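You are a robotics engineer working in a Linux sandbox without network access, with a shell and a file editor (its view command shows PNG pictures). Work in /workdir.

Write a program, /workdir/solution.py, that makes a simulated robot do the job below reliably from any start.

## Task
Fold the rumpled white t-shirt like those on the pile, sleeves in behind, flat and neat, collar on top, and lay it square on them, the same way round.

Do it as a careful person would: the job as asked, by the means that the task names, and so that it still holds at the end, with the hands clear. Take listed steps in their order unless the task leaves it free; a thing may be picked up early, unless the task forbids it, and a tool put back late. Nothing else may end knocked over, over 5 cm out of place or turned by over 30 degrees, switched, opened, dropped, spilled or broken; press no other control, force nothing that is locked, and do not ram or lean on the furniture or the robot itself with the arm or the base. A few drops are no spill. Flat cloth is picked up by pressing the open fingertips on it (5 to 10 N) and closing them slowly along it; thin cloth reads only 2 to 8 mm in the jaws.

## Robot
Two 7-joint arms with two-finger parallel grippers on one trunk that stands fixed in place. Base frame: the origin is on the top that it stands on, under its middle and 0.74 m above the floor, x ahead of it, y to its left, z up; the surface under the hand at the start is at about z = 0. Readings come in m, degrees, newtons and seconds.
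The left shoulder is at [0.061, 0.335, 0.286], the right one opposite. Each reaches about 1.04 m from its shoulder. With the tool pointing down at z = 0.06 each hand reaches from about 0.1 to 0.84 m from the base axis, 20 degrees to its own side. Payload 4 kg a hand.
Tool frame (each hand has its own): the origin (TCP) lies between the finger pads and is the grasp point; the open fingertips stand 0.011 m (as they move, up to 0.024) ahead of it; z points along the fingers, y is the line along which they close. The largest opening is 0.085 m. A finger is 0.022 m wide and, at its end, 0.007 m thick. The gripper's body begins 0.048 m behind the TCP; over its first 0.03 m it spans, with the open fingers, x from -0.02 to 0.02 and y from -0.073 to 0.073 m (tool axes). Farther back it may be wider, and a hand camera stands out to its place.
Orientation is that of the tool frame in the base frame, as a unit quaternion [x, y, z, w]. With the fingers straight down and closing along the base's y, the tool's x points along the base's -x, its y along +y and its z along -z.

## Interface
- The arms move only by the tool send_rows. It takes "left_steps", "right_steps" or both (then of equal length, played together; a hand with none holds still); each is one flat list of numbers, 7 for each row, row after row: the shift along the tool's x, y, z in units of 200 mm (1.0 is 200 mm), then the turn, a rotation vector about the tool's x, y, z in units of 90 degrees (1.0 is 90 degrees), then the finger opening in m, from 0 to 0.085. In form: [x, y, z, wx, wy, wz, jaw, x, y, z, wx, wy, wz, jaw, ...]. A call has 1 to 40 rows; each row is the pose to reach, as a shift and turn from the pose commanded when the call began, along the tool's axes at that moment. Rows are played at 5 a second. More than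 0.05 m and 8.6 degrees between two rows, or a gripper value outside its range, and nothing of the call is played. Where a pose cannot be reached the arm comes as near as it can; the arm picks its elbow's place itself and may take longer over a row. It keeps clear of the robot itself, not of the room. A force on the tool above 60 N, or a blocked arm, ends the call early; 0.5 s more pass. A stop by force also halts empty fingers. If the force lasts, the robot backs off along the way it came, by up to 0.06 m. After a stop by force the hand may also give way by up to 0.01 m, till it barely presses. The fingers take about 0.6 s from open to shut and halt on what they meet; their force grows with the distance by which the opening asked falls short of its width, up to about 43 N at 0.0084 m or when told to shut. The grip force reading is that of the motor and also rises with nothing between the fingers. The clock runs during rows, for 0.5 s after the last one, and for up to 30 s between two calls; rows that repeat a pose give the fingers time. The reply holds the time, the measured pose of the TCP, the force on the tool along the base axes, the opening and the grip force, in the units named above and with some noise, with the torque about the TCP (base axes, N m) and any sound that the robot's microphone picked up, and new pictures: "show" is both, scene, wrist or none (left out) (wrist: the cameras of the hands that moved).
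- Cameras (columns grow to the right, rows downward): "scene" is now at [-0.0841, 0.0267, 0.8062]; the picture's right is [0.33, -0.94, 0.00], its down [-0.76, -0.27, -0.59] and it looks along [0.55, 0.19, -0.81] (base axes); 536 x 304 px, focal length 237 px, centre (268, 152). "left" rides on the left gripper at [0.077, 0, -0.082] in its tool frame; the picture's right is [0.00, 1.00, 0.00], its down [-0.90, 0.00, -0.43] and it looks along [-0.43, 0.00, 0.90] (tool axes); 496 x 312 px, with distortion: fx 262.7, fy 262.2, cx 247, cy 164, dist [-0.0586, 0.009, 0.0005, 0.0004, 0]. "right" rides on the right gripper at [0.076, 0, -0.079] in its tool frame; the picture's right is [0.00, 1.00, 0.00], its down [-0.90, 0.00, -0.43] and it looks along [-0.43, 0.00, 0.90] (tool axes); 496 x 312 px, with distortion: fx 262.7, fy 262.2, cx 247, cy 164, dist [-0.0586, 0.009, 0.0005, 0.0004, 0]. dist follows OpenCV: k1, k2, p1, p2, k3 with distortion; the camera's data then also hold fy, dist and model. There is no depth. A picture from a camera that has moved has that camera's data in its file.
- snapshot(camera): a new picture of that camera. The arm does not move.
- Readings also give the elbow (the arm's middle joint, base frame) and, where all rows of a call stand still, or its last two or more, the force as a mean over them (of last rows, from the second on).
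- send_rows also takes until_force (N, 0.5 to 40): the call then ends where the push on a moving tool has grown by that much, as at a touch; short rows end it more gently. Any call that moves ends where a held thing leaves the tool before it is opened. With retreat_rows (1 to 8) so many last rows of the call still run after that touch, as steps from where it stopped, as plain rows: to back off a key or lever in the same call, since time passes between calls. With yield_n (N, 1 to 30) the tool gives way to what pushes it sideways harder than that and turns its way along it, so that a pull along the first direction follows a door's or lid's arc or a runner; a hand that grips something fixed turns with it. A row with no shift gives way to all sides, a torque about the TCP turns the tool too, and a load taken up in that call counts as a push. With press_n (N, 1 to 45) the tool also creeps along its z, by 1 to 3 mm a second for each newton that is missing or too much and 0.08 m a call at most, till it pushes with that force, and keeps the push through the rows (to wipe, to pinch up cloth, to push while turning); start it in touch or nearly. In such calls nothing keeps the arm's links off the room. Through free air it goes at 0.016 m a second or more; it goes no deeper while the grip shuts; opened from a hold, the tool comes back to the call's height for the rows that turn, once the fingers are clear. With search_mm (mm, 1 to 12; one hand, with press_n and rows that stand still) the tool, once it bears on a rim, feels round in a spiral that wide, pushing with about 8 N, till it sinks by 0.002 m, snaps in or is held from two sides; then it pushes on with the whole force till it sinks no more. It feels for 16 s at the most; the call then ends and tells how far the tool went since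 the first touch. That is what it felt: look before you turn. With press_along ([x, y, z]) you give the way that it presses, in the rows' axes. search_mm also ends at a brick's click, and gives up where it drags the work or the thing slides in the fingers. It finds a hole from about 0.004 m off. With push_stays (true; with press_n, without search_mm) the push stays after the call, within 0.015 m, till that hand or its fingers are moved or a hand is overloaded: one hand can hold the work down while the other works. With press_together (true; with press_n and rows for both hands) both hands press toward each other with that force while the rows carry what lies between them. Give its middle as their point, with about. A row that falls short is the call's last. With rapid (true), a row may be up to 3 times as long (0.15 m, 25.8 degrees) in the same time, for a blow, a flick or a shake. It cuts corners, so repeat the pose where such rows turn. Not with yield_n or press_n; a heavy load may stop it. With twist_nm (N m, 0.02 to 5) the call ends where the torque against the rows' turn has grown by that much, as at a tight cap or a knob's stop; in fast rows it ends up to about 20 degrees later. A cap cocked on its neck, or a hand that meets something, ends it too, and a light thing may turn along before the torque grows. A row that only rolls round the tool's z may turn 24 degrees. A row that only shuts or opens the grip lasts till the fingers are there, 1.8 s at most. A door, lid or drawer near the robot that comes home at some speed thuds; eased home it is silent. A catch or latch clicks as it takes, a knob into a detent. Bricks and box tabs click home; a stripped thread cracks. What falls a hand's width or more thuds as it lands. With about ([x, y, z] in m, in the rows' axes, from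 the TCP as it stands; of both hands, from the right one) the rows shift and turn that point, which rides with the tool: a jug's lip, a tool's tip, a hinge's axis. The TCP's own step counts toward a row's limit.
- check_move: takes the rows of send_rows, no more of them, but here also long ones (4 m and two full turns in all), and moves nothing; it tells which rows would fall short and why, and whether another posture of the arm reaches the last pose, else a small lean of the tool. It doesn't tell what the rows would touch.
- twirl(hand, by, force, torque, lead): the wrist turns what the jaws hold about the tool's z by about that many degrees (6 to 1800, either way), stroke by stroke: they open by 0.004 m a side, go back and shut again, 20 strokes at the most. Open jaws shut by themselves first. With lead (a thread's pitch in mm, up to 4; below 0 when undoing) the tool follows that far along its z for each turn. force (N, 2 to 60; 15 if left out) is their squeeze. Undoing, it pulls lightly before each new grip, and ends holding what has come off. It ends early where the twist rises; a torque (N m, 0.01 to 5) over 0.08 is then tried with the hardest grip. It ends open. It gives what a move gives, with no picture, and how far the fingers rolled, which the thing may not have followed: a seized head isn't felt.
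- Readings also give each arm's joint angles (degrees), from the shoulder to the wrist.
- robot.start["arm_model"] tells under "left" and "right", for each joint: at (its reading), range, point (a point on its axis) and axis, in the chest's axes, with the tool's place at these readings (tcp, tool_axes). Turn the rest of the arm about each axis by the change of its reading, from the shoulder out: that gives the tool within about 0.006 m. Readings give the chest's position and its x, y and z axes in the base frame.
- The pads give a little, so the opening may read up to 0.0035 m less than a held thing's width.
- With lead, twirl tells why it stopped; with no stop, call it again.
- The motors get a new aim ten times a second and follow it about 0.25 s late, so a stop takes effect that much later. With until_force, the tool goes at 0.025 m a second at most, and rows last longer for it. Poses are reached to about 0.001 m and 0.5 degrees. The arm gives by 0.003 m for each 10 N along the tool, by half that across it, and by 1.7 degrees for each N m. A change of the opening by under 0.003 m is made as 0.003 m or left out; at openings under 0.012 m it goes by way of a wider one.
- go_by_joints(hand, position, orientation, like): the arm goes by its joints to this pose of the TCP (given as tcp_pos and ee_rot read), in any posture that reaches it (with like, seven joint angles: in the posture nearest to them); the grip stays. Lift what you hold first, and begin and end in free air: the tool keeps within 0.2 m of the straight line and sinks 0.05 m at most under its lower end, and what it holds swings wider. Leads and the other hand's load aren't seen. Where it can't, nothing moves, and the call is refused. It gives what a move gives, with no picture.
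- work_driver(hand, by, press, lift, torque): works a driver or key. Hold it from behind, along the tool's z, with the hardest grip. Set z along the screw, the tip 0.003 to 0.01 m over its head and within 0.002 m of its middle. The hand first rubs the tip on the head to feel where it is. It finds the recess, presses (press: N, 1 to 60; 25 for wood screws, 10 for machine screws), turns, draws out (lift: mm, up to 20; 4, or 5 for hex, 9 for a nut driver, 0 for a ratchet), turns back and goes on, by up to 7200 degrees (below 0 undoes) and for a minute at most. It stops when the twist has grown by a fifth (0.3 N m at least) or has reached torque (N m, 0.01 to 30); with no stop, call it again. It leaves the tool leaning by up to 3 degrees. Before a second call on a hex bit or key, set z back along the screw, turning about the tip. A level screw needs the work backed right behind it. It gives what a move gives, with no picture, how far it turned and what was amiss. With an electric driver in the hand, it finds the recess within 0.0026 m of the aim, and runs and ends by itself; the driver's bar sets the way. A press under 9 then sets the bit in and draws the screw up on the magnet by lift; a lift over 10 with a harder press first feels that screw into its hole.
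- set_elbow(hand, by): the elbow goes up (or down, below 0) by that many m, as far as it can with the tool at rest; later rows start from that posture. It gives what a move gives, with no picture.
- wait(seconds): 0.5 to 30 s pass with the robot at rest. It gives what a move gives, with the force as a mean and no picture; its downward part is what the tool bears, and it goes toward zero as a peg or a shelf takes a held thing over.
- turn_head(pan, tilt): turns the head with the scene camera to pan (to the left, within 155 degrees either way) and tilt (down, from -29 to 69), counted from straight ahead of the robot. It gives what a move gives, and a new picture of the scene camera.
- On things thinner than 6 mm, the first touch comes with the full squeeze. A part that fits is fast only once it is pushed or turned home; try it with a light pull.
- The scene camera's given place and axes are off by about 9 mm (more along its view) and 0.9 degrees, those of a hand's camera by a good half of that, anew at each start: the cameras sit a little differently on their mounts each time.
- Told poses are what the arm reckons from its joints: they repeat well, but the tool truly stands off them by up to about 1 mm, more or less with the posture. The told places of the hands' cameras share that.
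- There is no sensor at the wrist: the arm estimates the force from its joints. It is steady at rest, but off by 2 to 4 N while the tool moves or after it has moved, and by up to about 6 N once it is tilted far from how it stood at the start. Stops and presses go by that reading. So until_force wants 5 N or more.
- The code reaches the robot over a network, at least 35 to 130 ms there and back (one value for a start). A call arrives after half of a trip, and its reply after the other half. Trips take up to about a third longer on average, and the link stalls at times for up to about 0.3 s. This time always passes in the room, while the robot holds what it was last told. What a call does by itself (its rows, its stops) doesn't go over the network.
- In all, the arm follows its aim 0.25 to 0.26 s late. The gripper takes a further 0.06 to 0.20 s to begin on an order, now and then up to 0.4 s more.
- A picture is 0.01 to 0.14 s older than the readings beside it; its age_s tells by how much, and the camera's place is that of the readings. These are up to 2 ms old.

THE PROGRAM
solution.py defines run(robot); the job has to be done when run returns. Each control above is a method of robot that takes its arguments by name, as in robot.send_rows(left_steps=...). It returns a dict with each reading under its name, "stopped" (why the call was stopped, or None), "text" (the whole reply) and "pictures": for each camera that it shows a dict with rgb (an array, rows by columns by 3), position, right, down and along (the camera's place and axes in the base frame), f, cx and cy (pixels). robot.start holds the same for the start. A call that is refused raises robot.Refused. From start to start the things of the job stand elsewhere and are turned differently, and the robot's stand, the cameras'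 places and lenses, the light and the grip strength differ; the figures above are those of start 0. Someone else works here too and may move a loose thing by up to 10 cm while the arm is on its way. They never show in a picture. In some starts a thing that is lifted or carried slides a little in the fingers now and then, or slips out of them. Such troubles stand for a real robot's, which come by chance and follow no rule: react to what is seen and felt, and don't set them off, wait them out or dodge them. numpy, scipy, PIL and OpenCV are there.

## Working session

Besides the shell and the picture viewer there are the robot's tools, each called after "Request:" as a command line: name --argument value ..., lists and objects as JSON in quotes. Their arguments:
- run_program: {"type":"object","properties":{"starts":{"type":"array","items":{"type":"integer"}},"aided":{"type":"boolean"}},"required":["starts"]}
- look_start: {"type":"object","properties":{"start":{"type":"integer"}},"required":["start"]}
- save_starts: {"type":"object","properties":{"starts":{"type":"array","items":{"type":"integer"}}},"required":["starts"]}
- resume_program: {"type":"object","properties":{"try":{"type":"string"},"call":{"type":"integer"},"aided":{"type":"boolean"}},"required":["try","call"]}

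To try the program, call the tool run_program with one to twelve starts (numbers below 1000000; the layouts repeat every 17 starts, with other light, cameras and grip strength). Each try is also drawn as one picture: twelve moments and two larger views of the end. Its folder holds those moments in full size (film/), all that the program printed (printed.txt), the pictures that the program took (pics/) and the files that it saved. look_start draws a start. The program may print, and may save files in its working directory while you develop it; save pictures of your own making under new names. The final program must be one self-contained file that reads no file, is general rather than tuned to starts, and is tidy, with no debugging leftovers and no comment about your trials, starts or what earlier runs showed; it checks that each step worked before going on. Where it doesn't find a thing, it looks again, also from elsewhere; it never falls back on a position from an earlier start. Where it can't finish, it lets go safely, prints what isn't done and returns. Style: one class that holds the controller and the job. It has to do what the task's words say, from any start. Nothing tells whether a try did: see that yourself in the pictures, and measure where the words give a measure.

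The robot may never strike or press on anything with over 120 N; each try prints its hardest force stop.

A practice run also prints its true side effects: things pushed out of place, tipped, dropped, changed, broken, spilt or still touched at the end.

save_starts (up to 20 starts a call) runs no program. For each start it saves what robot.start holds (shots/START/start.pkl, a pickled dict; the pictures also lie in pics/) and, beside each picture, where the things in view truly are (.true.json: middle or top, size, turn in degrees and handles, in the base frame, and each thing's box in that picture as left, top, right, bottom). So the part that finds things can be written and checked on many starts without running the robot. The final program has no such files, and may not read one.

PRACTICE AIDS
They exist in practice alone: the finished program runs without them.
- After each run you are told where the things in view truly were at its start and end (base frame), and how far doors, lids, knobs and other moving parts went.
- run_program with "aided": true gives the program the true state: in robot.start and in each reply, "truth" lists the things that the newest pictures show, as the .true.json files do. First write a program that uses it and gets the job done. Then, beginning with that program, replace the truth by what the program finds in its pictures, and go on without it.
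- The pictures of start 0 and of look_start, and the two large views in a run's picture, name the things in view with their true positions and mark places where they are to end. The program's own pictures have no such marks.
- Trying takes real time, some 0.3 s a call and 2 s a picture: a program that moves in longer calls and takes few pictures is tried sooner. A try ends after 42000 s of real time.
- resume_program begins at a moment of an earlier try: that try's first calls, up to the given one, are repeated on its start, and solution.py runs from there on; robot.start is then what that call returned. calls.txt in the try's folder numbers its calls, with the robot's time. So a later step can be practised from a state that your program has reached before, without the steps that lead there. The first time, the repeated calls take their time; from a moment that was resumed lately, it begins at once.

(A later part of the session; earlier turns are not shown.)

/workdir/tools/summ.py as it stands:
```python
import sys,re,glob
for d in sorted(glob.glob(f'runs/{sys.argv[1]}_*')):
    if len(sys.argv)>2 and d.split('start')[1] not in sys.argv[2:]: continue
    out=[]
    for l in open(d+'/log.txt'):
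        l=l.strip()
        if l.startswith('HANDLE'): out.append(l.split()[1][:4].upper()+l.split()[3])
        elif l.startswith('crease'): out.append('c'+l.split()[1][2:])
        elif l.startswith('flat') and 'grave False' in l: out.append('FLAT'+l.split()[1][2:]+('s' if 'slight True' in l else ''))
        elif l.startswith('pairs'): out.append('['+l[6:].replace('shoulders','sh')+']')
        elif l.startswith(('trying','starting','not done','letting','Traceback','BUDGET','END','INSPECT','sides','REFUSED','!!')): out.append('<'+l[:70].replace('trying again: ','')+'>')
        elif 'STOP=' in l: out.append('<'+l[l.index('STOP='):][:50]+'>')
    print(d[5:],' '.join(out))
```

```bash
cd /workdir; cat dev.py; cat tools/mock.py; cat tools/rp.py
```

```text
import sys,os,time,pickle,inspect,traceback
from job import *
import job
def draw(j,view,fit=None,dist=None,pts=(),half=0.33,txt='',centre=None):
    im=(view.rgb*(0.35+0.65*view.seen[...,None])).astype('u1')
    if fit is not None:
        loc=(view.cells-fit.origin)/fit.way
        d=dist(loc,*fit.rest); im[np.abs(d)<0.0013]=(255,0,0)
    for h in pts: im[np.abs(view.cells-h)<0.005]=(0,0,255)
    c=((view.centre if centre is None else centre)-view.cells[0,0])/CELL; n=int(half/CELL)
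    im=cv2.getRectSubPix(im,(2*n,2*n),(float(round(c.imag)),float(round(c.real))))[::-1,::-1].copy()
    cv2.putText(im,txt,(2,12),0,0.4,(255,255,0),1); return im
def c2(z): return f'({z.real:.3f},{z.imag:.3f})'
def deg(w): return int(round(np.degrees(np.angle(w))))
def callers(n=4):
    f=sys._getframe(1); out=[]
    while f and len(out)<n:
        if f.f_code.co_filename.endswith('job.py') and not f.f_code.co_name.startswith('<'): out.append(f.f_code.co_name)
        f=f.f_back
    return out
class Logged:
    def __init__(s,r,dev): s.r,s.dev,s.start,s.Refused,s.n=r,dev,r.start,r.Refused,0
    def __getattr__(s,name):
        def f(**k):
            t=time.time(); s.n+=1
            try: n=getattr(s.r,name)(**k)
            except s.Refused as e: print('  REFUSED',name,e); raise
            if name=='check_move': return n
            rows=max([len(v)//7 for a,v in k.items() if a.endswith('_steps')]+[0])
            l=f"[{s.n}] t={n['time_s']:.1f} real={time.time()-t:.0f} {name if name!='send_rows' else rows} {'<'.join(callers())}"+(f" STOP={n['stopped']}" if n['stopped'] else '')
            for h in HANDS:
                if h+'_steps' in k or k.get('hand')==h:
                    l+=f"\n     {h[0]} {np.round(n[h+'_tcp_pos'],3).tolist()} F{n[h+'_contact_force']} w{n[h+'_grip_width']} g{n[h+'_grip_force']} q{np.round(n[h+'_joint angles']).astype(int).tolist()}"
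                    if 'like' in k and np.abs(np.array(k['like'])-n[h+'_joint angles']).max()>5: l+=f" UNLIKE {np.round(k['like']).astype(int).tolist()}"
            for x in n['text'].split('\n'):
                if 'reach' in x or 'sound' in x.lower() or 'left the' in x: l+='\n   !! '+x
            print(l); s.last=n
            if s.dev.budget and n['time_s']>s.dev.budget or time.time()-s.dev.t0>s.dev.real_budget: raise TimeoutError
            return n
        return f
class Dev(ShirtFolder):
    dry=False; mock=False; fake=None; budget=None; real_budget=1e9; shape='D'; face=1; pic=0; save=True
    def __init__(s,robot):
        s.t0=time.time(); super().__init__(Logged(robot,s)); s.costs=[]
    def keep(s,tag,im):
        s.pic+=1
        if s.save: cv2.imwrite(f'v{s.pic:02d}_{tag}.png',im[...,::-1])
    def truth(s):
        for t in s.now.get('truth') or []:
            if 'white' in t['name']: print('   TRUE',{k:v for k,v in t.items() if k not in('name','box')})
    def find_table(s):
        super().find_table(); print('edges',[(deg(n),round(float(d),3),bool(w)) for n,d,w in s.edges])
    def measure_pile(s,c,known):
        b=super().measure_pile(c,known)
        print('pile',b and f'{c2(b.centre)} {deg(b.way)} {b.length:.3f}x{b.width:.3f} top {b.top:.3f} fill {b.fill:.2f}',[(t['centre'],t['yaw']) for t in s.now.get('truth') or [] if 'yaw' in t])
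        print('edges',[(deg(n),round(float(d),3),bool(w)) for n,d,w in s.edges])
        return b
    def look(s,*a):
        v=super().look(*a); print('LOOK',c2(v.centre),f'area {v.mask.sum()*CELL**2:.3f} cut {len(v.cut)}'); s.truth(); s.view=v
        if s.save and not s.dry: pickle.dump((v.cells[0,0],v.rgb.astype('u1'),np.packbits(v.mask),np.packbits(v.seen),np.packbits(v.ink),np.packbits(v.free)),open(f'look{s.robot.n:03d}.pkl','wb'))
        return v
    def faults_of_flat(s,v,sh):
        r=super().faults_of_flat(v,sh); t=f'flat m{sh.match:.2f} e{sh.miss*1e3:.1f} grave {r[0]} slight {r[1]}'; print(t,c2(sh.origin),deg(sh.way))
        if not r[0]: s.keep('flat',draw(s,v,sh,s.pattern_distance,txt=t))
        return r
    def recognise(s,v):
        s.fit=f=super().recognise(v); print(f'crease m{f.match:.2f} e{f.miss*1e3:.1f}',np.round(f.rest,2)); return f
    def lay_face_down(s,v,pairs):
        f=s.fit; t=' '.join(p.name+('-up' if dot(p.front,p.inward)>0 else '-down') for p in pairs); print('pairs',t)
        s.keep('pair',draw(s,v,f,lambda at,a,d:s.creased_distance(at,np.exp(1j*a),d),[h for p in pairs for h in p.held],txt=f'm{f.match:.2f} '+t))
        s.pairs=pairs; super().lay_face_down(v,pairs); print('   best folding place cost',s.folding_places[2].min().round(2))
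    def refit(s,v,sh,sides,line):
        f=super().refit(v,sh,sides,line); t=f'sides {sides} aim {line:.3f} got {f.rest[0]:.3f} m{f.match:.2f} moved {abs(f.origin-sh.origin):.3f} {deg(f.way/sh.way)}'; print(t)
        s.keep('side',draw(s,v,f,lambda at,h:np.max([s.pattern_distance(at)]+[x*at.imag-h for x in sides],axis=0),txt=t)); return f
    def box_round(s,v,m):
        b=super().box_round(v,m); who=callers(1)[0]
        if who in('packet','measure_pile'):
            t=f'{b.length:.3f}x{b.width:.3f} fill {b.fill:.2f}'; print('box',t,c2(b.centre),deg(b.way))
            s.keep(who,draw(s,v,SimpleNamespace(origin=0,way=1,rest=[]),lambda at:box_distance(at,b),txt=t,centre=b.centre))
        return b
    def inspect(s):
        r=super().inspect(); print('INSPECT',np.round(r,3).tolist(),s.pile.length/2,s.pile.width/2); s.truth(); return r
    def top_view(s,cam,cells,*a,**k):
        v=super().top_view(cam,cells,*a,**k)
        if s.dry and s.fake and cam!='scene' and not {'find_pile','measure_pile','inspect'}&set(callers()):
            v.cloth,v.ink=s.fake(cells); v.rgb[v.cloth]=220
        return v
    def holds(s,h):
        return (s.jaw[h]==0) if s.dry else super().holds(h)
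    def still_there(s,*a):
        r=super().still_there(*a)
        if not r: print('   not there!')
        return r or s.dry
    def audit(s,Q):
        n=max(len(q) for q in Q.values()); Q={h:Q[h] if h in Q else np.tile(s.joints(h),(n,1)) for h in HANDS}
        (a,A),(b,B)=(s.strain(h,Q[h]) for h in HANDS); c=s.clash(A[:,None],B[:,None])[:,0,0]
        if max(a.max(),b.max(),c.max())>1.5:
            print(f'   audit {callers(3)}: left {a.max():.1f}@{a.argmax()} right {b.max():.1f}@{b.argmax()} clash {c.max():.1f}@{c.argmax()} of {len(a)}')
        s.costs.append(max(a.max(),b.max(),c.max()))
    def route(s,goals):
        moves=super().route(goals); keep=s.now; s.now=dict(keep)
        for h,q in moves:
            s.audit({h:np.linspace(s.joints(h),q,25)}); s.now[h+'_joint angles']=np.degrees(q)
        s.now=keep; return moves
    def move(s,ways,show=None):
        rows=s.rows_through(ways); s.audit({h:s.follow(h,s.joints(h),r) for h,r in rows.items()})
        if s.dry and not s.mock:
            ways={h:[changed(p,z=max(p[2],0.1)) for p in w] for h,w in ways.items()}
        super().move(ways,show)
    def handle(s,ch,*a,**k):
        who=callers(1)[0]; s.chosen=ch
        print('HANDLE',who,f'cost {ch.cost:.1f} total {ch.total:.1f}',{str(h):[c2(place(w[0])),int(np.degrees(abs(place(w[1][4:])))),c2(place(w[-1])),int(np.degrees(w[-1][3]-w[0][3])),int(np.degrees(abs(place(w[-2][4:]))))] for h,w in zip(ch.hands,ch.poses)})
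        if who in('draw_out','open_up'): s.keep(who,draw(s,s.view,pts=place(ch.poses[:,0]),txt=f'{who} c{ch.cost:.1f}'))
        super().handle(ch,*a,**k); s.faked=(who,ch)
        if not s.dry: return
        ends=place(ch.poses[:,-1]); go=unit(np.mean(ends-place(ch.poses[:,-3])))
        ink=lambda l:(np.abs(l-0.27)<0.05)
        if who=='draw_out':
            g=ends[0]+0.03*go; s.fake=lambda at:((lambda l:(l.real>0)&(l.real<0.48)&(np.abs(l.imag)<np.minimum(np.minimum(l.real,0.48-l.real)*0.9+0.015,0.07)))((at-(g-0.48*go))/go),at.real>9)
        elif who=='open_up':
            A,B=(0.29+0.22j,0.02-0.135j) if s.shape=='D' else (0.30+0.21j,0.30-0.21j)
            n=1j*unit(A-B); n=n if (n.real<0)==(s.shape=='D') else -n; off=dot(A-MIDDLE,n)+0.01
            w=go/n; o=ends.mean()-w*(A+B)/2
            s.fake=lambda at:(s.creased_distance((at-o)/w,n,off)<0,ink((at-o)/w-(0.03 if s.shape=='D' else -0.04))&(s.face>0))
        elif who=='lay_face_down':
            sh=any(p.name=='shoulders' and abs(p.held.mean()-place(ch.poses[:,0]).mean())<0.01 for p in s.pairs)
            w=go if sh else -go; o=ends.mean()-w*(0.389-BITE if sh else BITE); s.lim={1:1,-1:1}; s.span=[-1,1]; s.o,s.w=o,w
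            s.fake=lambda at:((lambda l:(s.pattern_distance(l)<0)&(l.imag<s.lim[1])&(-l.imag<s.lim[-1])&(l.real>s.span[0])&(l.real<s.span[1]))((at-o)/w),at.real>9)
        elif who=='fold':
            d=go/s.w
            if abs(d.imag)>0.7: s.lim[-int(np.sign(d.imag))]=0.095
            else: s.span=[0.205,1] if d.real>0 else [-1,0.215]
def main(robot,cls=Dev,**kw):
    sys.stdout=open('log.txt','w',buffering=1); print(kw)
    d=cls(robot); d.__dict__.update(kw)
    try: d.run(); print('END')
    except TimeoutError: print('BUDGET')
    except Exception: print(traceback.format_exc())
    return d
import sys,pickle,time,json,io,contextlib; sys.path[:0]=['/workdir','/workdir/tools']
from dev import *
class Refused(Exception): pass
class Mock:
    Refused=Refused
    def __init__(s,k):
        s.start=pickle.load(open(f'shots/{k}/start.pkl','rb')); s.s=dict(s.start); s.active=0
    def reply(s,show=()):
        d=dict(s.s); d['pictures']={}
        for h in show:
            R=Rotation.from_quat(d[h+'_ee_rot']); p=dict(s.start['pictures'][h])
            p.update(rgb=np.zeros((312,496,3),'u1')+np.array([200,166,125],'u1'),position=d[h+'_tcp_pos']+R.apply([0.077,0,-0.082]),right=R.apply([0,1,0]),down=R.apply([-0.902,0,-0.4315]),along=R.apply([-0.4315,0,0.902])); d['pictures'][h]=p
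        return d
    def setq(s,h,q):
        P,_,T=s.dev.chain(h,q); s.s[h+'_joint angles']=np.degrees(q); s.s[h+'_tcp_pos']=P[7]; s.s[h+'_ee_rot']=Rotation.from_matrix(T).as_quat(); s.s[h+'_elbow']=P[3]
    def go_by_joints(s,hand,position,orientation,like):
        s.s['time_s']+=1+np.abs(np.array(like)-s.s[hand+'_joint angles']).max()/21.5; s.setq(hand,np.radians(like)); return s.reply()
    def send_rows(s,show=None,**k):
        hs=[]
        for h in HANDS:
            if h+'_steps' not in k: continue
            r=np.array(k[h+'_steps']).reshape(-1,7); hs.append(h); assert 1<=len(r)<=40
            R=Rotation.from_quat(s.s[h+'_ee_rot']); P=np.vstack([np.zeros(3),r[:,:3]*0.2]); Q=Rotation.from_rotvec(np.vstack([np.zeros(3),r[:,3:6]*np.pi/2]))
            assert np.linalg.norm(np.diff(P,axis=0),axis=1).max()<0.05 and np.degrees((Q[:-1].inv()*Q[1:]).magnitude()).max()<8.6,'row too long'
            assert r[:,6].min()>=0 and r[:,6].max()<=0.085
            p0=np.array(s.s[h+'_tcp_pos'])
            ps=[ShirtFolder.pose_of(SimpleNamespace(now={h+'_tcp_pos':p0+R.apply(a),h+'_ee_rot':(R*q).as_quat()},jaw={h:0}),h) for a,q in zip(P[1:],Q[1:])]
            s.setq(h,s.dev.follow(h,np.radians(s.s[h+'_joint angles']),np.array(ps+ps[-1:]*2))[-1])
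            s.s[h+'_grip_width']=r[-1,6]; s.s[h+'_grip_force']=30
        s.s['time_s']+=len(r)*0.2+0.6
        if any(np.array(v)[6::7].min()==0 for v in k.values()): s.active+=len(r)*0.2+0.6
        return s.reply(hs if show else ())
class M(Dev):
    dry=mock=True; save=False
    def find_table(s): pass
    def find_pile(s): pass
    def inspect(s): pass
def setup(k,**kw):
    r=Mock(k); d=M(r); r.dev=d; d.__dict__.update(kw); L=pickle.load(open('tools/layouts.pkl','rb'))[k]
    d.edges=list(L['edges']); d.pile=SimpleNamespace(**L['pile']); c=L['heap']; d.last_seen=c
    d.fake=lambda at:((np.abs((at-c).real)<0.09)&(np.abs((at-c).imag)<0.1),at.real>9); return r,d
def plot(d,k,shapes):
    cells=grid(0.35,0.75,0.005); im=np.zeros(cells.shape+(3,),'u1')+60; im[d.room(cells)>0]=(200,166,125)
    for f,col in shapes:
        m=f(cells)[0]; im[m&~grown(m,-1)]=col
    im=im[::-1,::-1].copy(); cv2.putText(im,k,(2,12),0,0.45,(255,255,0),1); return im
if __name__=='__main__':
    T=[]; ks=[int(x) for x in sys.argv[1].split(',')]
    for k in ks:
        for shape,face in eval(sys.argv[2]):
            r,d=setup(k,shape=shape,face=face); shapes=[]; orig=d.look
            def look(*a):
                f=d.fake; m=f(grid(0.35,0.75,0.005)); shapes.append((lambda c,m=m:m,[(0,0,0),(0,0,255),(255,0,0),(0,120,0),(0,120,0),(0,120,0)][min(len(shapes),5)])); return orig(*a)
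            d.look=look; t=time.time(); b=io.StringIO()
            with contextlib.redirect_stdout(b):
                try: d.run()
                except Exception: print('TRACE',traceback.format_exc())
            open(f'view/mock{k}{shape}{face}.txt','w').write(b.getvalue())
            print('costs',__import__('re').findall(r'HANDLE (\w\w\w\w)\w* cost ([\d.]+)',b.getvalue())); print(f'== {k} {shape} {face} cpu {time.time()-t:.0f} sim {r.s["time_s"]:.0f} active {r.active:.0f} carries {b.getvalue().count("HANDLE")} max {max(d.costs):.1f}')
            for l in b.getvalue().split('\n'):
                if any(x in l for x in ('again','over:','not done')) or ('audit' in l and max(float(x.split('@')[0].split()[-1]) for x in __import__('re').findall(r' [\d.]+@',l))>7): print('  ',l)
            if 'TRACE' in b.getvalue(): print('\n'.join(b.getvalue().split('TRACE')[1].split('\n')[-9:])); sys.exit()
            T.append(plot(d,f'{k} {shape} {face}',shapes[:3]+shapes[-1:]))
    while len(T)%6: T.append(T[0]*0)
    cv2.imwrite('view/s.png',np.vstack([np.hstack(T[i:i+6]) for i in range(0,len(T),6)])[...,::-1])
import sys,pickle,re,glob; sys.path[:0]=['/workdir','/workdir/tools']
from job import *; import dev; from dev import c2,deg,draw
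from looks import loadlook
class Refused(Exception): pass
def folder(run,k):
    log=open(f'runs/{run}_start{k}/log.txt').read()
    j=ShirtFolder(SimpleNamespace(start=pickle.load(open(f'shots/{k%17}/start.pkl','rb')),Refused=Refused))
    j.edges=[(np.exp(1j*np.radians(a)),d,w) for a,d,w in eval(re.findall(r'^edges (.*)',log,re.M)[-1])]
    x,y,a,l,w,t=map(float,re.search(r'^pile \((\S+),(\S+)\) (\S+) (\S+)x(\S+) top (\S+)',log,re.M).groups())
    j.pile=SimpleNamespace(centre=complex(x,y),way=np.exp(1j*np.radians(a)),length=l,width=w,top=t); return j
def view_of(j,run,k,n):
    o,rgb,m,s,i,fr=loadlook(f'runs/{run}_start{k}/look{n:03d}.pkl'); st=np.arange(len(m))*CELL
    v=SimpleNamespace(cells=o+st[:,None]+1j*st,rgb=rgb.astype('f4'),seen=s,visible=s,ink=i,free=fr,cloth=m); return j.outlined(v,m)
def all_looks(run):
    for d in sorted(glob.glob(f'runs/{run}_*')):
        k=int(d.split('start')[1]); log=open(d+'/log.txt').read().split('\nLOOK ')[1:]
        for f,l in zip(sorted(glob.glob(d+'/look*.pkl')),log):
            tr=re.search(r"TRUE (.*)",l); yield k,int(f[-7:-4]),eval(tr[1]) if tr else None,l
```

```bash
cd /workdir; python tools/summ.py 014; ls runs | tail -30; cat tools/looks.py tools/big.py
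```

```text
014_start34 c.53 DRAW0.1 DRAW0.1 OPEN0.2 c.91 [hem-up] LAY_0.3 c.93 [sh-up hem-up] LAY_0.4 c.92 [sh-down hem-down] LAY_0.8 c.92 [sh-down hem-down] LAY_0.4 FLAT.94 FOLD0.0 <sides [1] aim 0.094 got 0.103 m0.94 moved 0.012 1> FOLD2.2 <BUDGET>
014_start35 c.51 DRAW1.1 DRAW0.3 OPEN1.6 c.86 [sh-down] LAY_1.6 FLAT.91s c.92 [sh-down hem-down] LAY_0.9 FLAT.94s c.95 [sh-down hem-down] LAY_0.9 FLAT.93s FOLD0.0 <sides [1] aim 0.095 got 0.105 m0.93 moved 0.004 0> FOLD0.0 <sides [1, -1] aim 0.087 got 0.097 m0.95 moved 0.012 -1> FOLD1.2 STAC0.6 <BUDGET>
014_start36 c.60 DRAW0.1 DRAW0.1 OPEN0.7 c.88 [sh-up] LAY_0.8 FLAT.90s c.92 [sh-down hem-down] LAY_0.6 FLAT.91s c.94 [sh-down hem-down] LAY_1.0 FLAT.92 FOLD0.0 <sides [1] aim 0.094 got 0.109 m0.93 moved 0.005 2> FOLD0.0 <sides [1] aim 0.094 got 0.105 m0.94 moved 0.013 0> FOLD0.0 <BUDGET>
014_start37 c.62 DRAW0.1 DRAW0.1 OPEN0.3 c.88 [sh-down] LAY_0.3 FLAT.95 FOLD0.1 <sides [1] aim 0.093 got 0.096 m0.95 moved 0.007 -1> FOLD1.2 <sides [1, -1] aim 0.089 got 0.101 m0.96 moved 0.009 1> FOLD0.3 <starting over: the shirt has moved> c.89 DRAW0.1 DRAW0.3 OPEN0.2 c.87 [sh-down] LAY_0.4 c.89 DRAW0.1 <BUDGET>
014_start38 c.57 DRAW0.6 OPEN2.6 c.85 [hem-up] LAY_8.7 c.91 [sh-down] LAY_3.8 <the shirt has moved> FLAT.93s c.95 [sh-down hem-down] LAY_3.4 <the shirt has moved> FLAT.93s c.95 [sh-down hem-down] LAY_3.4 <the shirt has moved> FLAT.93s FOLD15.6 <starting over: the arms cannot do that where the shirt lies> FLAT.93s c.95 [sh-down hem-down] LAY_2.9 <the shirt has moved> FLAT.93s c.95 [sh-down hem-down] LAY_3.4 <the shirt has moved> FLAT.93s FOLD15.6 <starting over: the arms cannot do that where the shirt lies> FLAT.93s c.95 [sh-down hem-down] LAY_3.8 <the shirt has moved> FLAT.93s c.95 [sh-down hem-down] LAY_3.8 <the shirt has moved>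 FLAT.93s FOLD15.5 <starting over: the arms cannot do that where the shirt lies> <not done: the shirt could not be folded neatly> <END>
014_start39 c.56 DRAW0.3 DRAW0.3 OPEN0.4 c.84 [sh-down] LAY_6.4 c.87 [sh-down] LAY_0.6 <the shirt has moved> c.88 [sh-down] LAY_0.6 <the shirt has moved> FLAT.86s c.89 [sh-down hem-down] LAY_1.4 <the shirt has moved> c.88 [sh-down] LAY_1.8 c.90 [sh-down hem-down] LAY_4.0 <!! left hand out of reach, approached as far as the arm can: row 5 (ro> <a move ended early: out of reach> c.91 [sh-down hem-down] LAY_2.3 <the shirt has moved> c.91 [sh-down hem-down] LAY_3.3 FLAT.91 FOLD0.2 <sides [1] aim 0.092 got 0.174 m0.84 moved 0.002 0> FOLD0.0 <starting over: the shirt has moved> c.91 DRAW2.0 OPEN11.1 <the shirt has moved> c.75 DRAW0.4 <BUDGET>
014_start42 c.58 DRAW0.1 OPEN1.6 c.86 [hem-up] LAY_2.7 <the shirt has moved> c.86 [hem-up] LAY_2.7 <the shirt has moved> c.86 [hem-up] LAY_0.8 <the shirt has moved> c.86 [hem-up] LAY_3.9 <the shirt has moved> c.86 [hem-up] LAY_2.7 <the shirt has moved> c.86 [hem-up] LAY_0.8 <the shirt has moved> c.86 [hem-up] LAY_4.2 <the shirt has moved> c.86 [hem-up] LAY_3.9 <the shirt has moved> c.86 [hem-up] LAY_3.0 <the shirt has moved> c.86 [hem-up] LAY_2.0 <the shirt has moved> c.86 [hem-up] LAY_3.6 <the shirt has moved> c.86 [hem-up] LAY_3.9 <the shirt has moved> c.86 [hem-up] LAY_0.8 <the shirt has moved> c.86 [hem-up] LAY_2.1 <the shirt has moved> <not done: the shirt could not be spread out flat> <END>
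014_start43 c.63 DRAW0.1 DRAW0.1 OPEN0.1 c.93 [sh-down] LAY_0.8 FLAT.92s c.96 [sh-down hem-down] LAY_1.2 FLAT.92s c.95 [sh-down hem-down] LAY_0.7 FLAT.93s FOLD0.0 <sides [1] aim 0.092 got 0.099 m0.92 moved 0.004 0> FOLD0.1 <sides [1, -1] aim 0.086 got 0.095 m0.96 moved 0.004 0> FOLD0.9 STAC0.4 <BUDGET>
014_start45 c.49 DRAW0.2 DRAW0.1 OPEN0.4 c.90 [sh-up hem-up] LAY_2.3 c.92 [sh-down] LAY_2.7 c.93 [sh-down hem-down] LAY_2.7 c.92 [sh-down hem-down] LAY_0.6 FLAT.94 FOLD2.1 <sides [1] aim 0.092 got 0.104 m0.95 moved 0.004 1> FOLD0.0 <sides [1, -1] aim 0.084 got 0.094 m0.95 moved 0.009 -1> FOLD0.7 <starting over: the shirt has moved> c.88 DRAW0.3 <BUDGET>
014_start46 c.58 DRAW0.1 DRAW0.3 OPEN0.7 c.76 DRAW0.5 OPEN0.1 c.93 [hem-down] LAY_7.1 FLAT.93 FOLD0.4 <sides [1] aim 0.092 got 0.099 m0.94 moved 0.005 1> FOLD3.1 <sides [1, -1] aim 0.085 got 0.092 m0.94 moved 0.006 4> FOLD4.4 <!! left hand out of reach, approached as far as the arm can: row 18 (r> <starting over: a move ended early: out of reach> <!! left hand out of reach, approached as far as the arm can: row 3 (ro> <!! left hand out of reach, approached as far as the arm can: row 1 (ro> <a move ended early: out of reach> c.55 DRAW0.8 <REFUSED go_by_joints it found no way there; nothing moved> <the left hand cannot get there: it found no way there; n> c.52 DRAW0.3 <BUDGET>
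014_start47 c.49 DRAW0.1 DRAW0.1 OPEN5.4 <STOP=stopped in row 29 (right hand): the arm was b> <a move ended early: stopped in row 29 (right hand): the > c.60 DRAW0.4 OPEN0.6 c.87 [sh-down] LAY_5.8 FLAT.93 FOLD0.0 <sides [1] aim 0.093 got 0.094 m0.94 moved 0.016 3> FOLD3.7 <BUDGET>
014_start49 c.52 DRAW0.1 DRAW0.3 OPEN1.8 c.72 DRAW0.4 <REFUSED go_by_joints it found no way there; nothing moved> <the left hand cannot get there: it found no way there; n> c.71 DRAW0.3 OPEN1.8 c.86 [sh-down] LAY_7.2 c.88 DRAW1.6 OPEN1.3 c.84 [sh-down] LAY_7.2 FLAT.93s c.94 [sh-down hem-down] LAY_5.7 <the shirt has moved> <BUDGET>
012_start0
012_start11
012_start12
012_start3
012_start8
012_start9
013_start0
013_start1
013_start10
013_start12
013_start14
013_start16
013_start3
013_start4
013_start5
013_start6
013_start7
013_start8
014_start34
014_start35
014_start36
014_start37
014_start38
014_start39
014_start42
014_start43
014_start45
014_start46
014_start47
014_start49
import sys,glob,pickle,cv2,numpy as np,re
# looks.py run scale starts... : one row per start, every look, with what followed
run,sc=(sys.argv[1],float(sys.argv[2])) if __name__=="__main__" else (0,0); rows=[]; C=0.0025
def loadlook(f):
    o,rgb,m,s,i,fr=pickle.load(open(f,'rb')); n=rgb.shape[0]; u=lambda b:np.unpackbits(b)[:n*n].reshape(n,n)>0
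    return o,rgb,u(m),u(s),u(i),u(fr)
if __name__=='__main__':
  for k in sys.argv[3:]:
    d=f'runs/{run}_start{k}'; log=open(d+'/log.txt').read().split('\nLOOK ')[1:]; T=[]
    for f,l in zip(sorted(glob.glob(d+'/look*.pkl')),log):
        o,rgb,m,s,i,fr=loadlook(f); im=(rgb*(0.45+0.55*s[...,None])).astype('u1').copy()
        h=re.search(r'HANDLE (\w+) .*',l); t=f'{k}:{f[-7:-4]}'
        if h:
            t+=' '+h[1][:4]
            for x,y in re.findall(r"\['\(([-\d.]+),([-\d.]+)\)",h[0]): cv2.circle(im,(int((float(y)-o.imag)/C),int((float(x)-o.real)/C)),3,(0,0,255),-1)
        tr=re.search(r"TRUE (.*)",l)
        if tr:
            tr=eval(tr[1])
            for p,col in zip(tr['own_corners']+[tr['neck']],[(255,0,0),(255,0,0),(0,160,0),(0,160,0),(255,0,255)]): cv2.circle(im,(int((p[1]-o.imag)/C),int((p[0]-o.real)/C)),2,col,-1)
        c=np.argwhere(m); c=(c.min(0)+c.max(0))/2; n=116
        im=cv2.getRectSubPix(im,(2*n,2*n),(float(round(c[1])),float(round(c[0]))))[::-1,::-1]
        im=cv2.resize(im,None,fx=sc,fy=sc,interpolation=cv2.INTER_AREA if sc<1 else cv2.INTER_CUBIC); cv2.putText(im,t,(2,11),0,0.4,(255,255,0),1); T.append(im)
    rows.append(T)
  n=min(max(map(len,rows)),int(2000//rows[0][0].shape[1])); R=[]
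  for T in rows:
    for i in range(0,len(T),n): R.append(np.hstack((T[i:i+n]+[T[0]*0]*n)[:n]))
  cv2.imwrite('view/s.png',np.vstack(R)[...,::-1])
import sys; sys.path[:0]=['/workdir/tools']
from looks import *
# big.py run scale half cols k:look ...
run,sc,half,cols=sys.argv[1],float(sys.argv[2]),float(sys.argv[3]),int(sys.argv[4]); T=[]
for a in sys.argv[5:]:
    k,n_=a.split(':'); o,rgb,m,s,i,fr=loadlook(f'runs/{run}_start{k}/look{int(n_):03d}.pkl')
    c=np.argwhere(m); c=(c.min(0)+c.max(0))/2; n=int(half/C); g=np.median(rgb[m].max(-1))
    im=np.clip((rgb*(200/g)-60)*1.35,0,255).astype('u1')
    im=cv2.getRectSubPix(im,(2*n,2*n),(float(round(c[1])),float(round(c[0]))))[::-1,::-1]
    im=cv2.resize(im,None,fx=sc,fy=sc,interpolation=cv2.INTER_CUBIC); cv2.putText(im,a,(2,11),0,0.45,(255,255,0),1); T.append(im)
while len(T)%cols: T.append(T[0]*0)
cv2.imwrite('view/s.png',np.vstack([np.hstack(T[i:i+cols]) for i in range(0,len(T),cols)])[...,::-1])
```

```bash
cd /workdir; python tools/looks.py 014 0.95 35 43 37 45 46; ls runs/014_start35 runs/014_start35/pics | head -120; tail -30 runs/014_start35/log.txt; cat runs/014_start35/calls.txt | tail -12
```

```text
runs/014_start35:
calls.txt
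film
film.png
log.txt
look021.pkl
look028.pkl
look039.pkl
look054.pkl
look072.pkl
look089.pkl
look106.pkl
look117.pkl
look125.pkl
look134.pkl
look140.pkl
pics
printed.txt
solution.py
v01_measure_pile.png
v02_measure_pile.png
v03_draw_out.png
v04_draw_out.png
v05_open_up.png
v06_pair.png
v07_flat.png
v08_pair.png
v09_flat.png
v10_pair.png
v11_flat.png
v12_side.png
v13_side.png
v14_packet.png
v15_measure_pile.png
v16_packet.png

runs/014_start35/pics:
000_left.json
000_left.png
000_right.json
000_right.png
000_scene.json
000_scene.png
001_scene.json
001_scene.png
002_scene.json
002_scene.png
003_scene.json
003_scene.png
004_scene.json
004_scene.png
005_scene.json
005_scene.png
006_scene.json
006_scene.png
007_scene.json
007_scene.png
008_scene.json
008_scene.png
011_left.json
011_left.png
013_left.json
013_left.png
016_left.json
016_left.png
018_left.json
018_left.png
019_scene.json
019_scene.png
020_scene.json
020_scene.png
021_scene.json
021_scene.png
024_right.json
024_right.png
028_right.json
028_right.png
034_right.json
034_right.png
040_left.json
040_left.png
049_left.json
049_left.png
054_left.json
054_left.png
054_right.json
054_right.png
063_right.json
063_right.png
065_right.json
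065_right.png
070_left.json
070_left.png
074_left.json
074_left.png
074_right.json
074_right.png
084_right.json
084_right.png
093_left.json
093_left.png
098_left.json
098_left.png
098_right.json
098_right.png
105_right.json
105_right.png
113_left.json
113_left.png
118_left.json
118_left.png
118_right.json
118_right.png
125_right.json
125_right.png
133_left.json
133_left.png
136_left.json
136_left.png
136_right.json
     r [0.418, 0.06, 0.317] F[-0.6, 0.9, -2.7] w0.0304 g0.1 q[45, 17, -3, 87, 1, 57, -1]
[134] t=417.6 real=4 1 move<watch<look<packet
     r [0.418, 0.06, 0.317] F[-0.7, 0.8, -2.7] w0.0851 g0.1 q[45, 17, -3, 87, 1, 57, -1]
LOOK (0.472,0.103) area 0.043 cut 0
   TRUE {'centre': [0.468, 0.101, 0.014], 'corners': [[0.342, 0.128, 0.026], [0.448, -0.03, 0.013], [0.607, 0.095, 0.021], [0.5, 0.235, 0.006]], 'top_z': 0.041, 'own_corners': [[0.464, 0.202, 0.014], [0.576, 0.08, 0.008], [0.474, 0.111, 0.005], [0.426, 0.153, 0.015]], 'lies_open': 0.27, 'neck': [0.559, 0.159, 0.003]}
box 0.222x0.209 fill 0.90 (0.475,0.104) 35
[135] t=419.4 real=6 go_by_joints travel<watch<find_pile<run
     l [0.365, 0.439, 0.41] F[-1.7, -1.9, 0.3] w0.0297 g0.3 q[-25, -4, -4, 92, 0, 85, 1]
[136] t=420.9 real=5 1 move<watch<find_pile<run
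     l [0.365, 0.439, 0.409] F[-1.4, -1.0, 0.0] w0.0851 g0.1 q[-25, -4, -4, 92, 0, 85, 1]
[137] t=422.7 real=7 go_by_joints travel<watch<measure_pile<find_pile
     l [0.361, 0.439, 0.332] F[-1.1, -1.6, 1.4] w0.0851 g0.0 q[-24, -2, -4, 104, 0, 73, 0]
[138] t=423.6 real=3 1 move<watch<measure_pile<find_pile
     l [0.361, 0.439, 0.332] F[-1.1, -1.5, 1.4] w0.0851 g0.1 q[-24, -2, -4, 104, 0, 73, 0]
box 0.222x0.189 fill 0.93 (0.327,0.426) 139
pile (0.327,0.426) -41 0.222x0.189 top 0.035 fill 0.93 [([0.323, 0.424, 0.031], -129.0), ([0.337, 0.421, 0.01], -132.0)]
edges [(45, 0.701, False), (135, 0.275, False), (-135, 1.06, True), (-45, 0.541, True)]
[139] t=425.0 real=6 go_by_joints travel<watch<look<packet
     r [0.44, 0.07, 0.318] F[0.3, 1.5, 0.1] w0.0851 g0.1 q[47, 20, 0, 83, 0, 58, 0]
[140] t=425.8 real=3 1 move<watch<look<packet
     r [0.44, 0.07, 0.318] F[-0.1, 1.9, 0.6] w0.0851 g0.1 q[46, 20, 0, 83, 0, 58, 0]
LOOK (0.471,0.103) area 0.043 cut 0
   TRUE {'centre': [0.468, 0.101, 0.014], 'corners': [[0.342, 0.128, 0.026], [0.448, -0.03, 0.013], [0.607, 0.095, 0.021], [0.5, 0.235, 0.006]], 'top_z': 0.041, 'own_corners': [[0.464, 0.202, 0.014], [0.576, 0.08, 0.008], [0.474, 0.111, 0.005], [0.426, 0.153, 0.015]], 'lies_open': 0.27, 'neck': [0.559, 0.159, 0.003]}
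box 0.223x0.208 fill 0.90 (0.474,0.104) 36
HANDLE stack cost 0.6 total 0.6 {'left': ['(0.401,0.052)', 11, '(0.251,0.491)', -76, 11]}
[141] t=428.9 real=10 go_by_joints travel<approach<handle<stack
     r [0.086, -0.021, 0.3] F[0.2, 1.7, -3.7] w0.0851 g0.1 q[82, 2, -2, 106, 0, 72, 0]
[142] t=436.1 real=26 go_by_joints travel<approach<handle<stack
     l [0.401, 0.052, 0.125] F[-0.8, -0.3, 2.1] w0.0851 g0.1 q[35, 22, 1, 125, -34, 15, -128]
BUDGET
131 406.0 s send_rows
132 410.2 s go_by_joints
133 416.4 s go_by_joints
134 417.6 s send_rows
135 419.4 s go_by_joints
136 420.9 s send_rows
137 422.7 s go_by_joints
138 423.6 s send_rows
139 425.0 s go_by_joints
140 425.8 s send_rows
141 428.9 s go_by_joints
142 436.1 s go_by_joints
```

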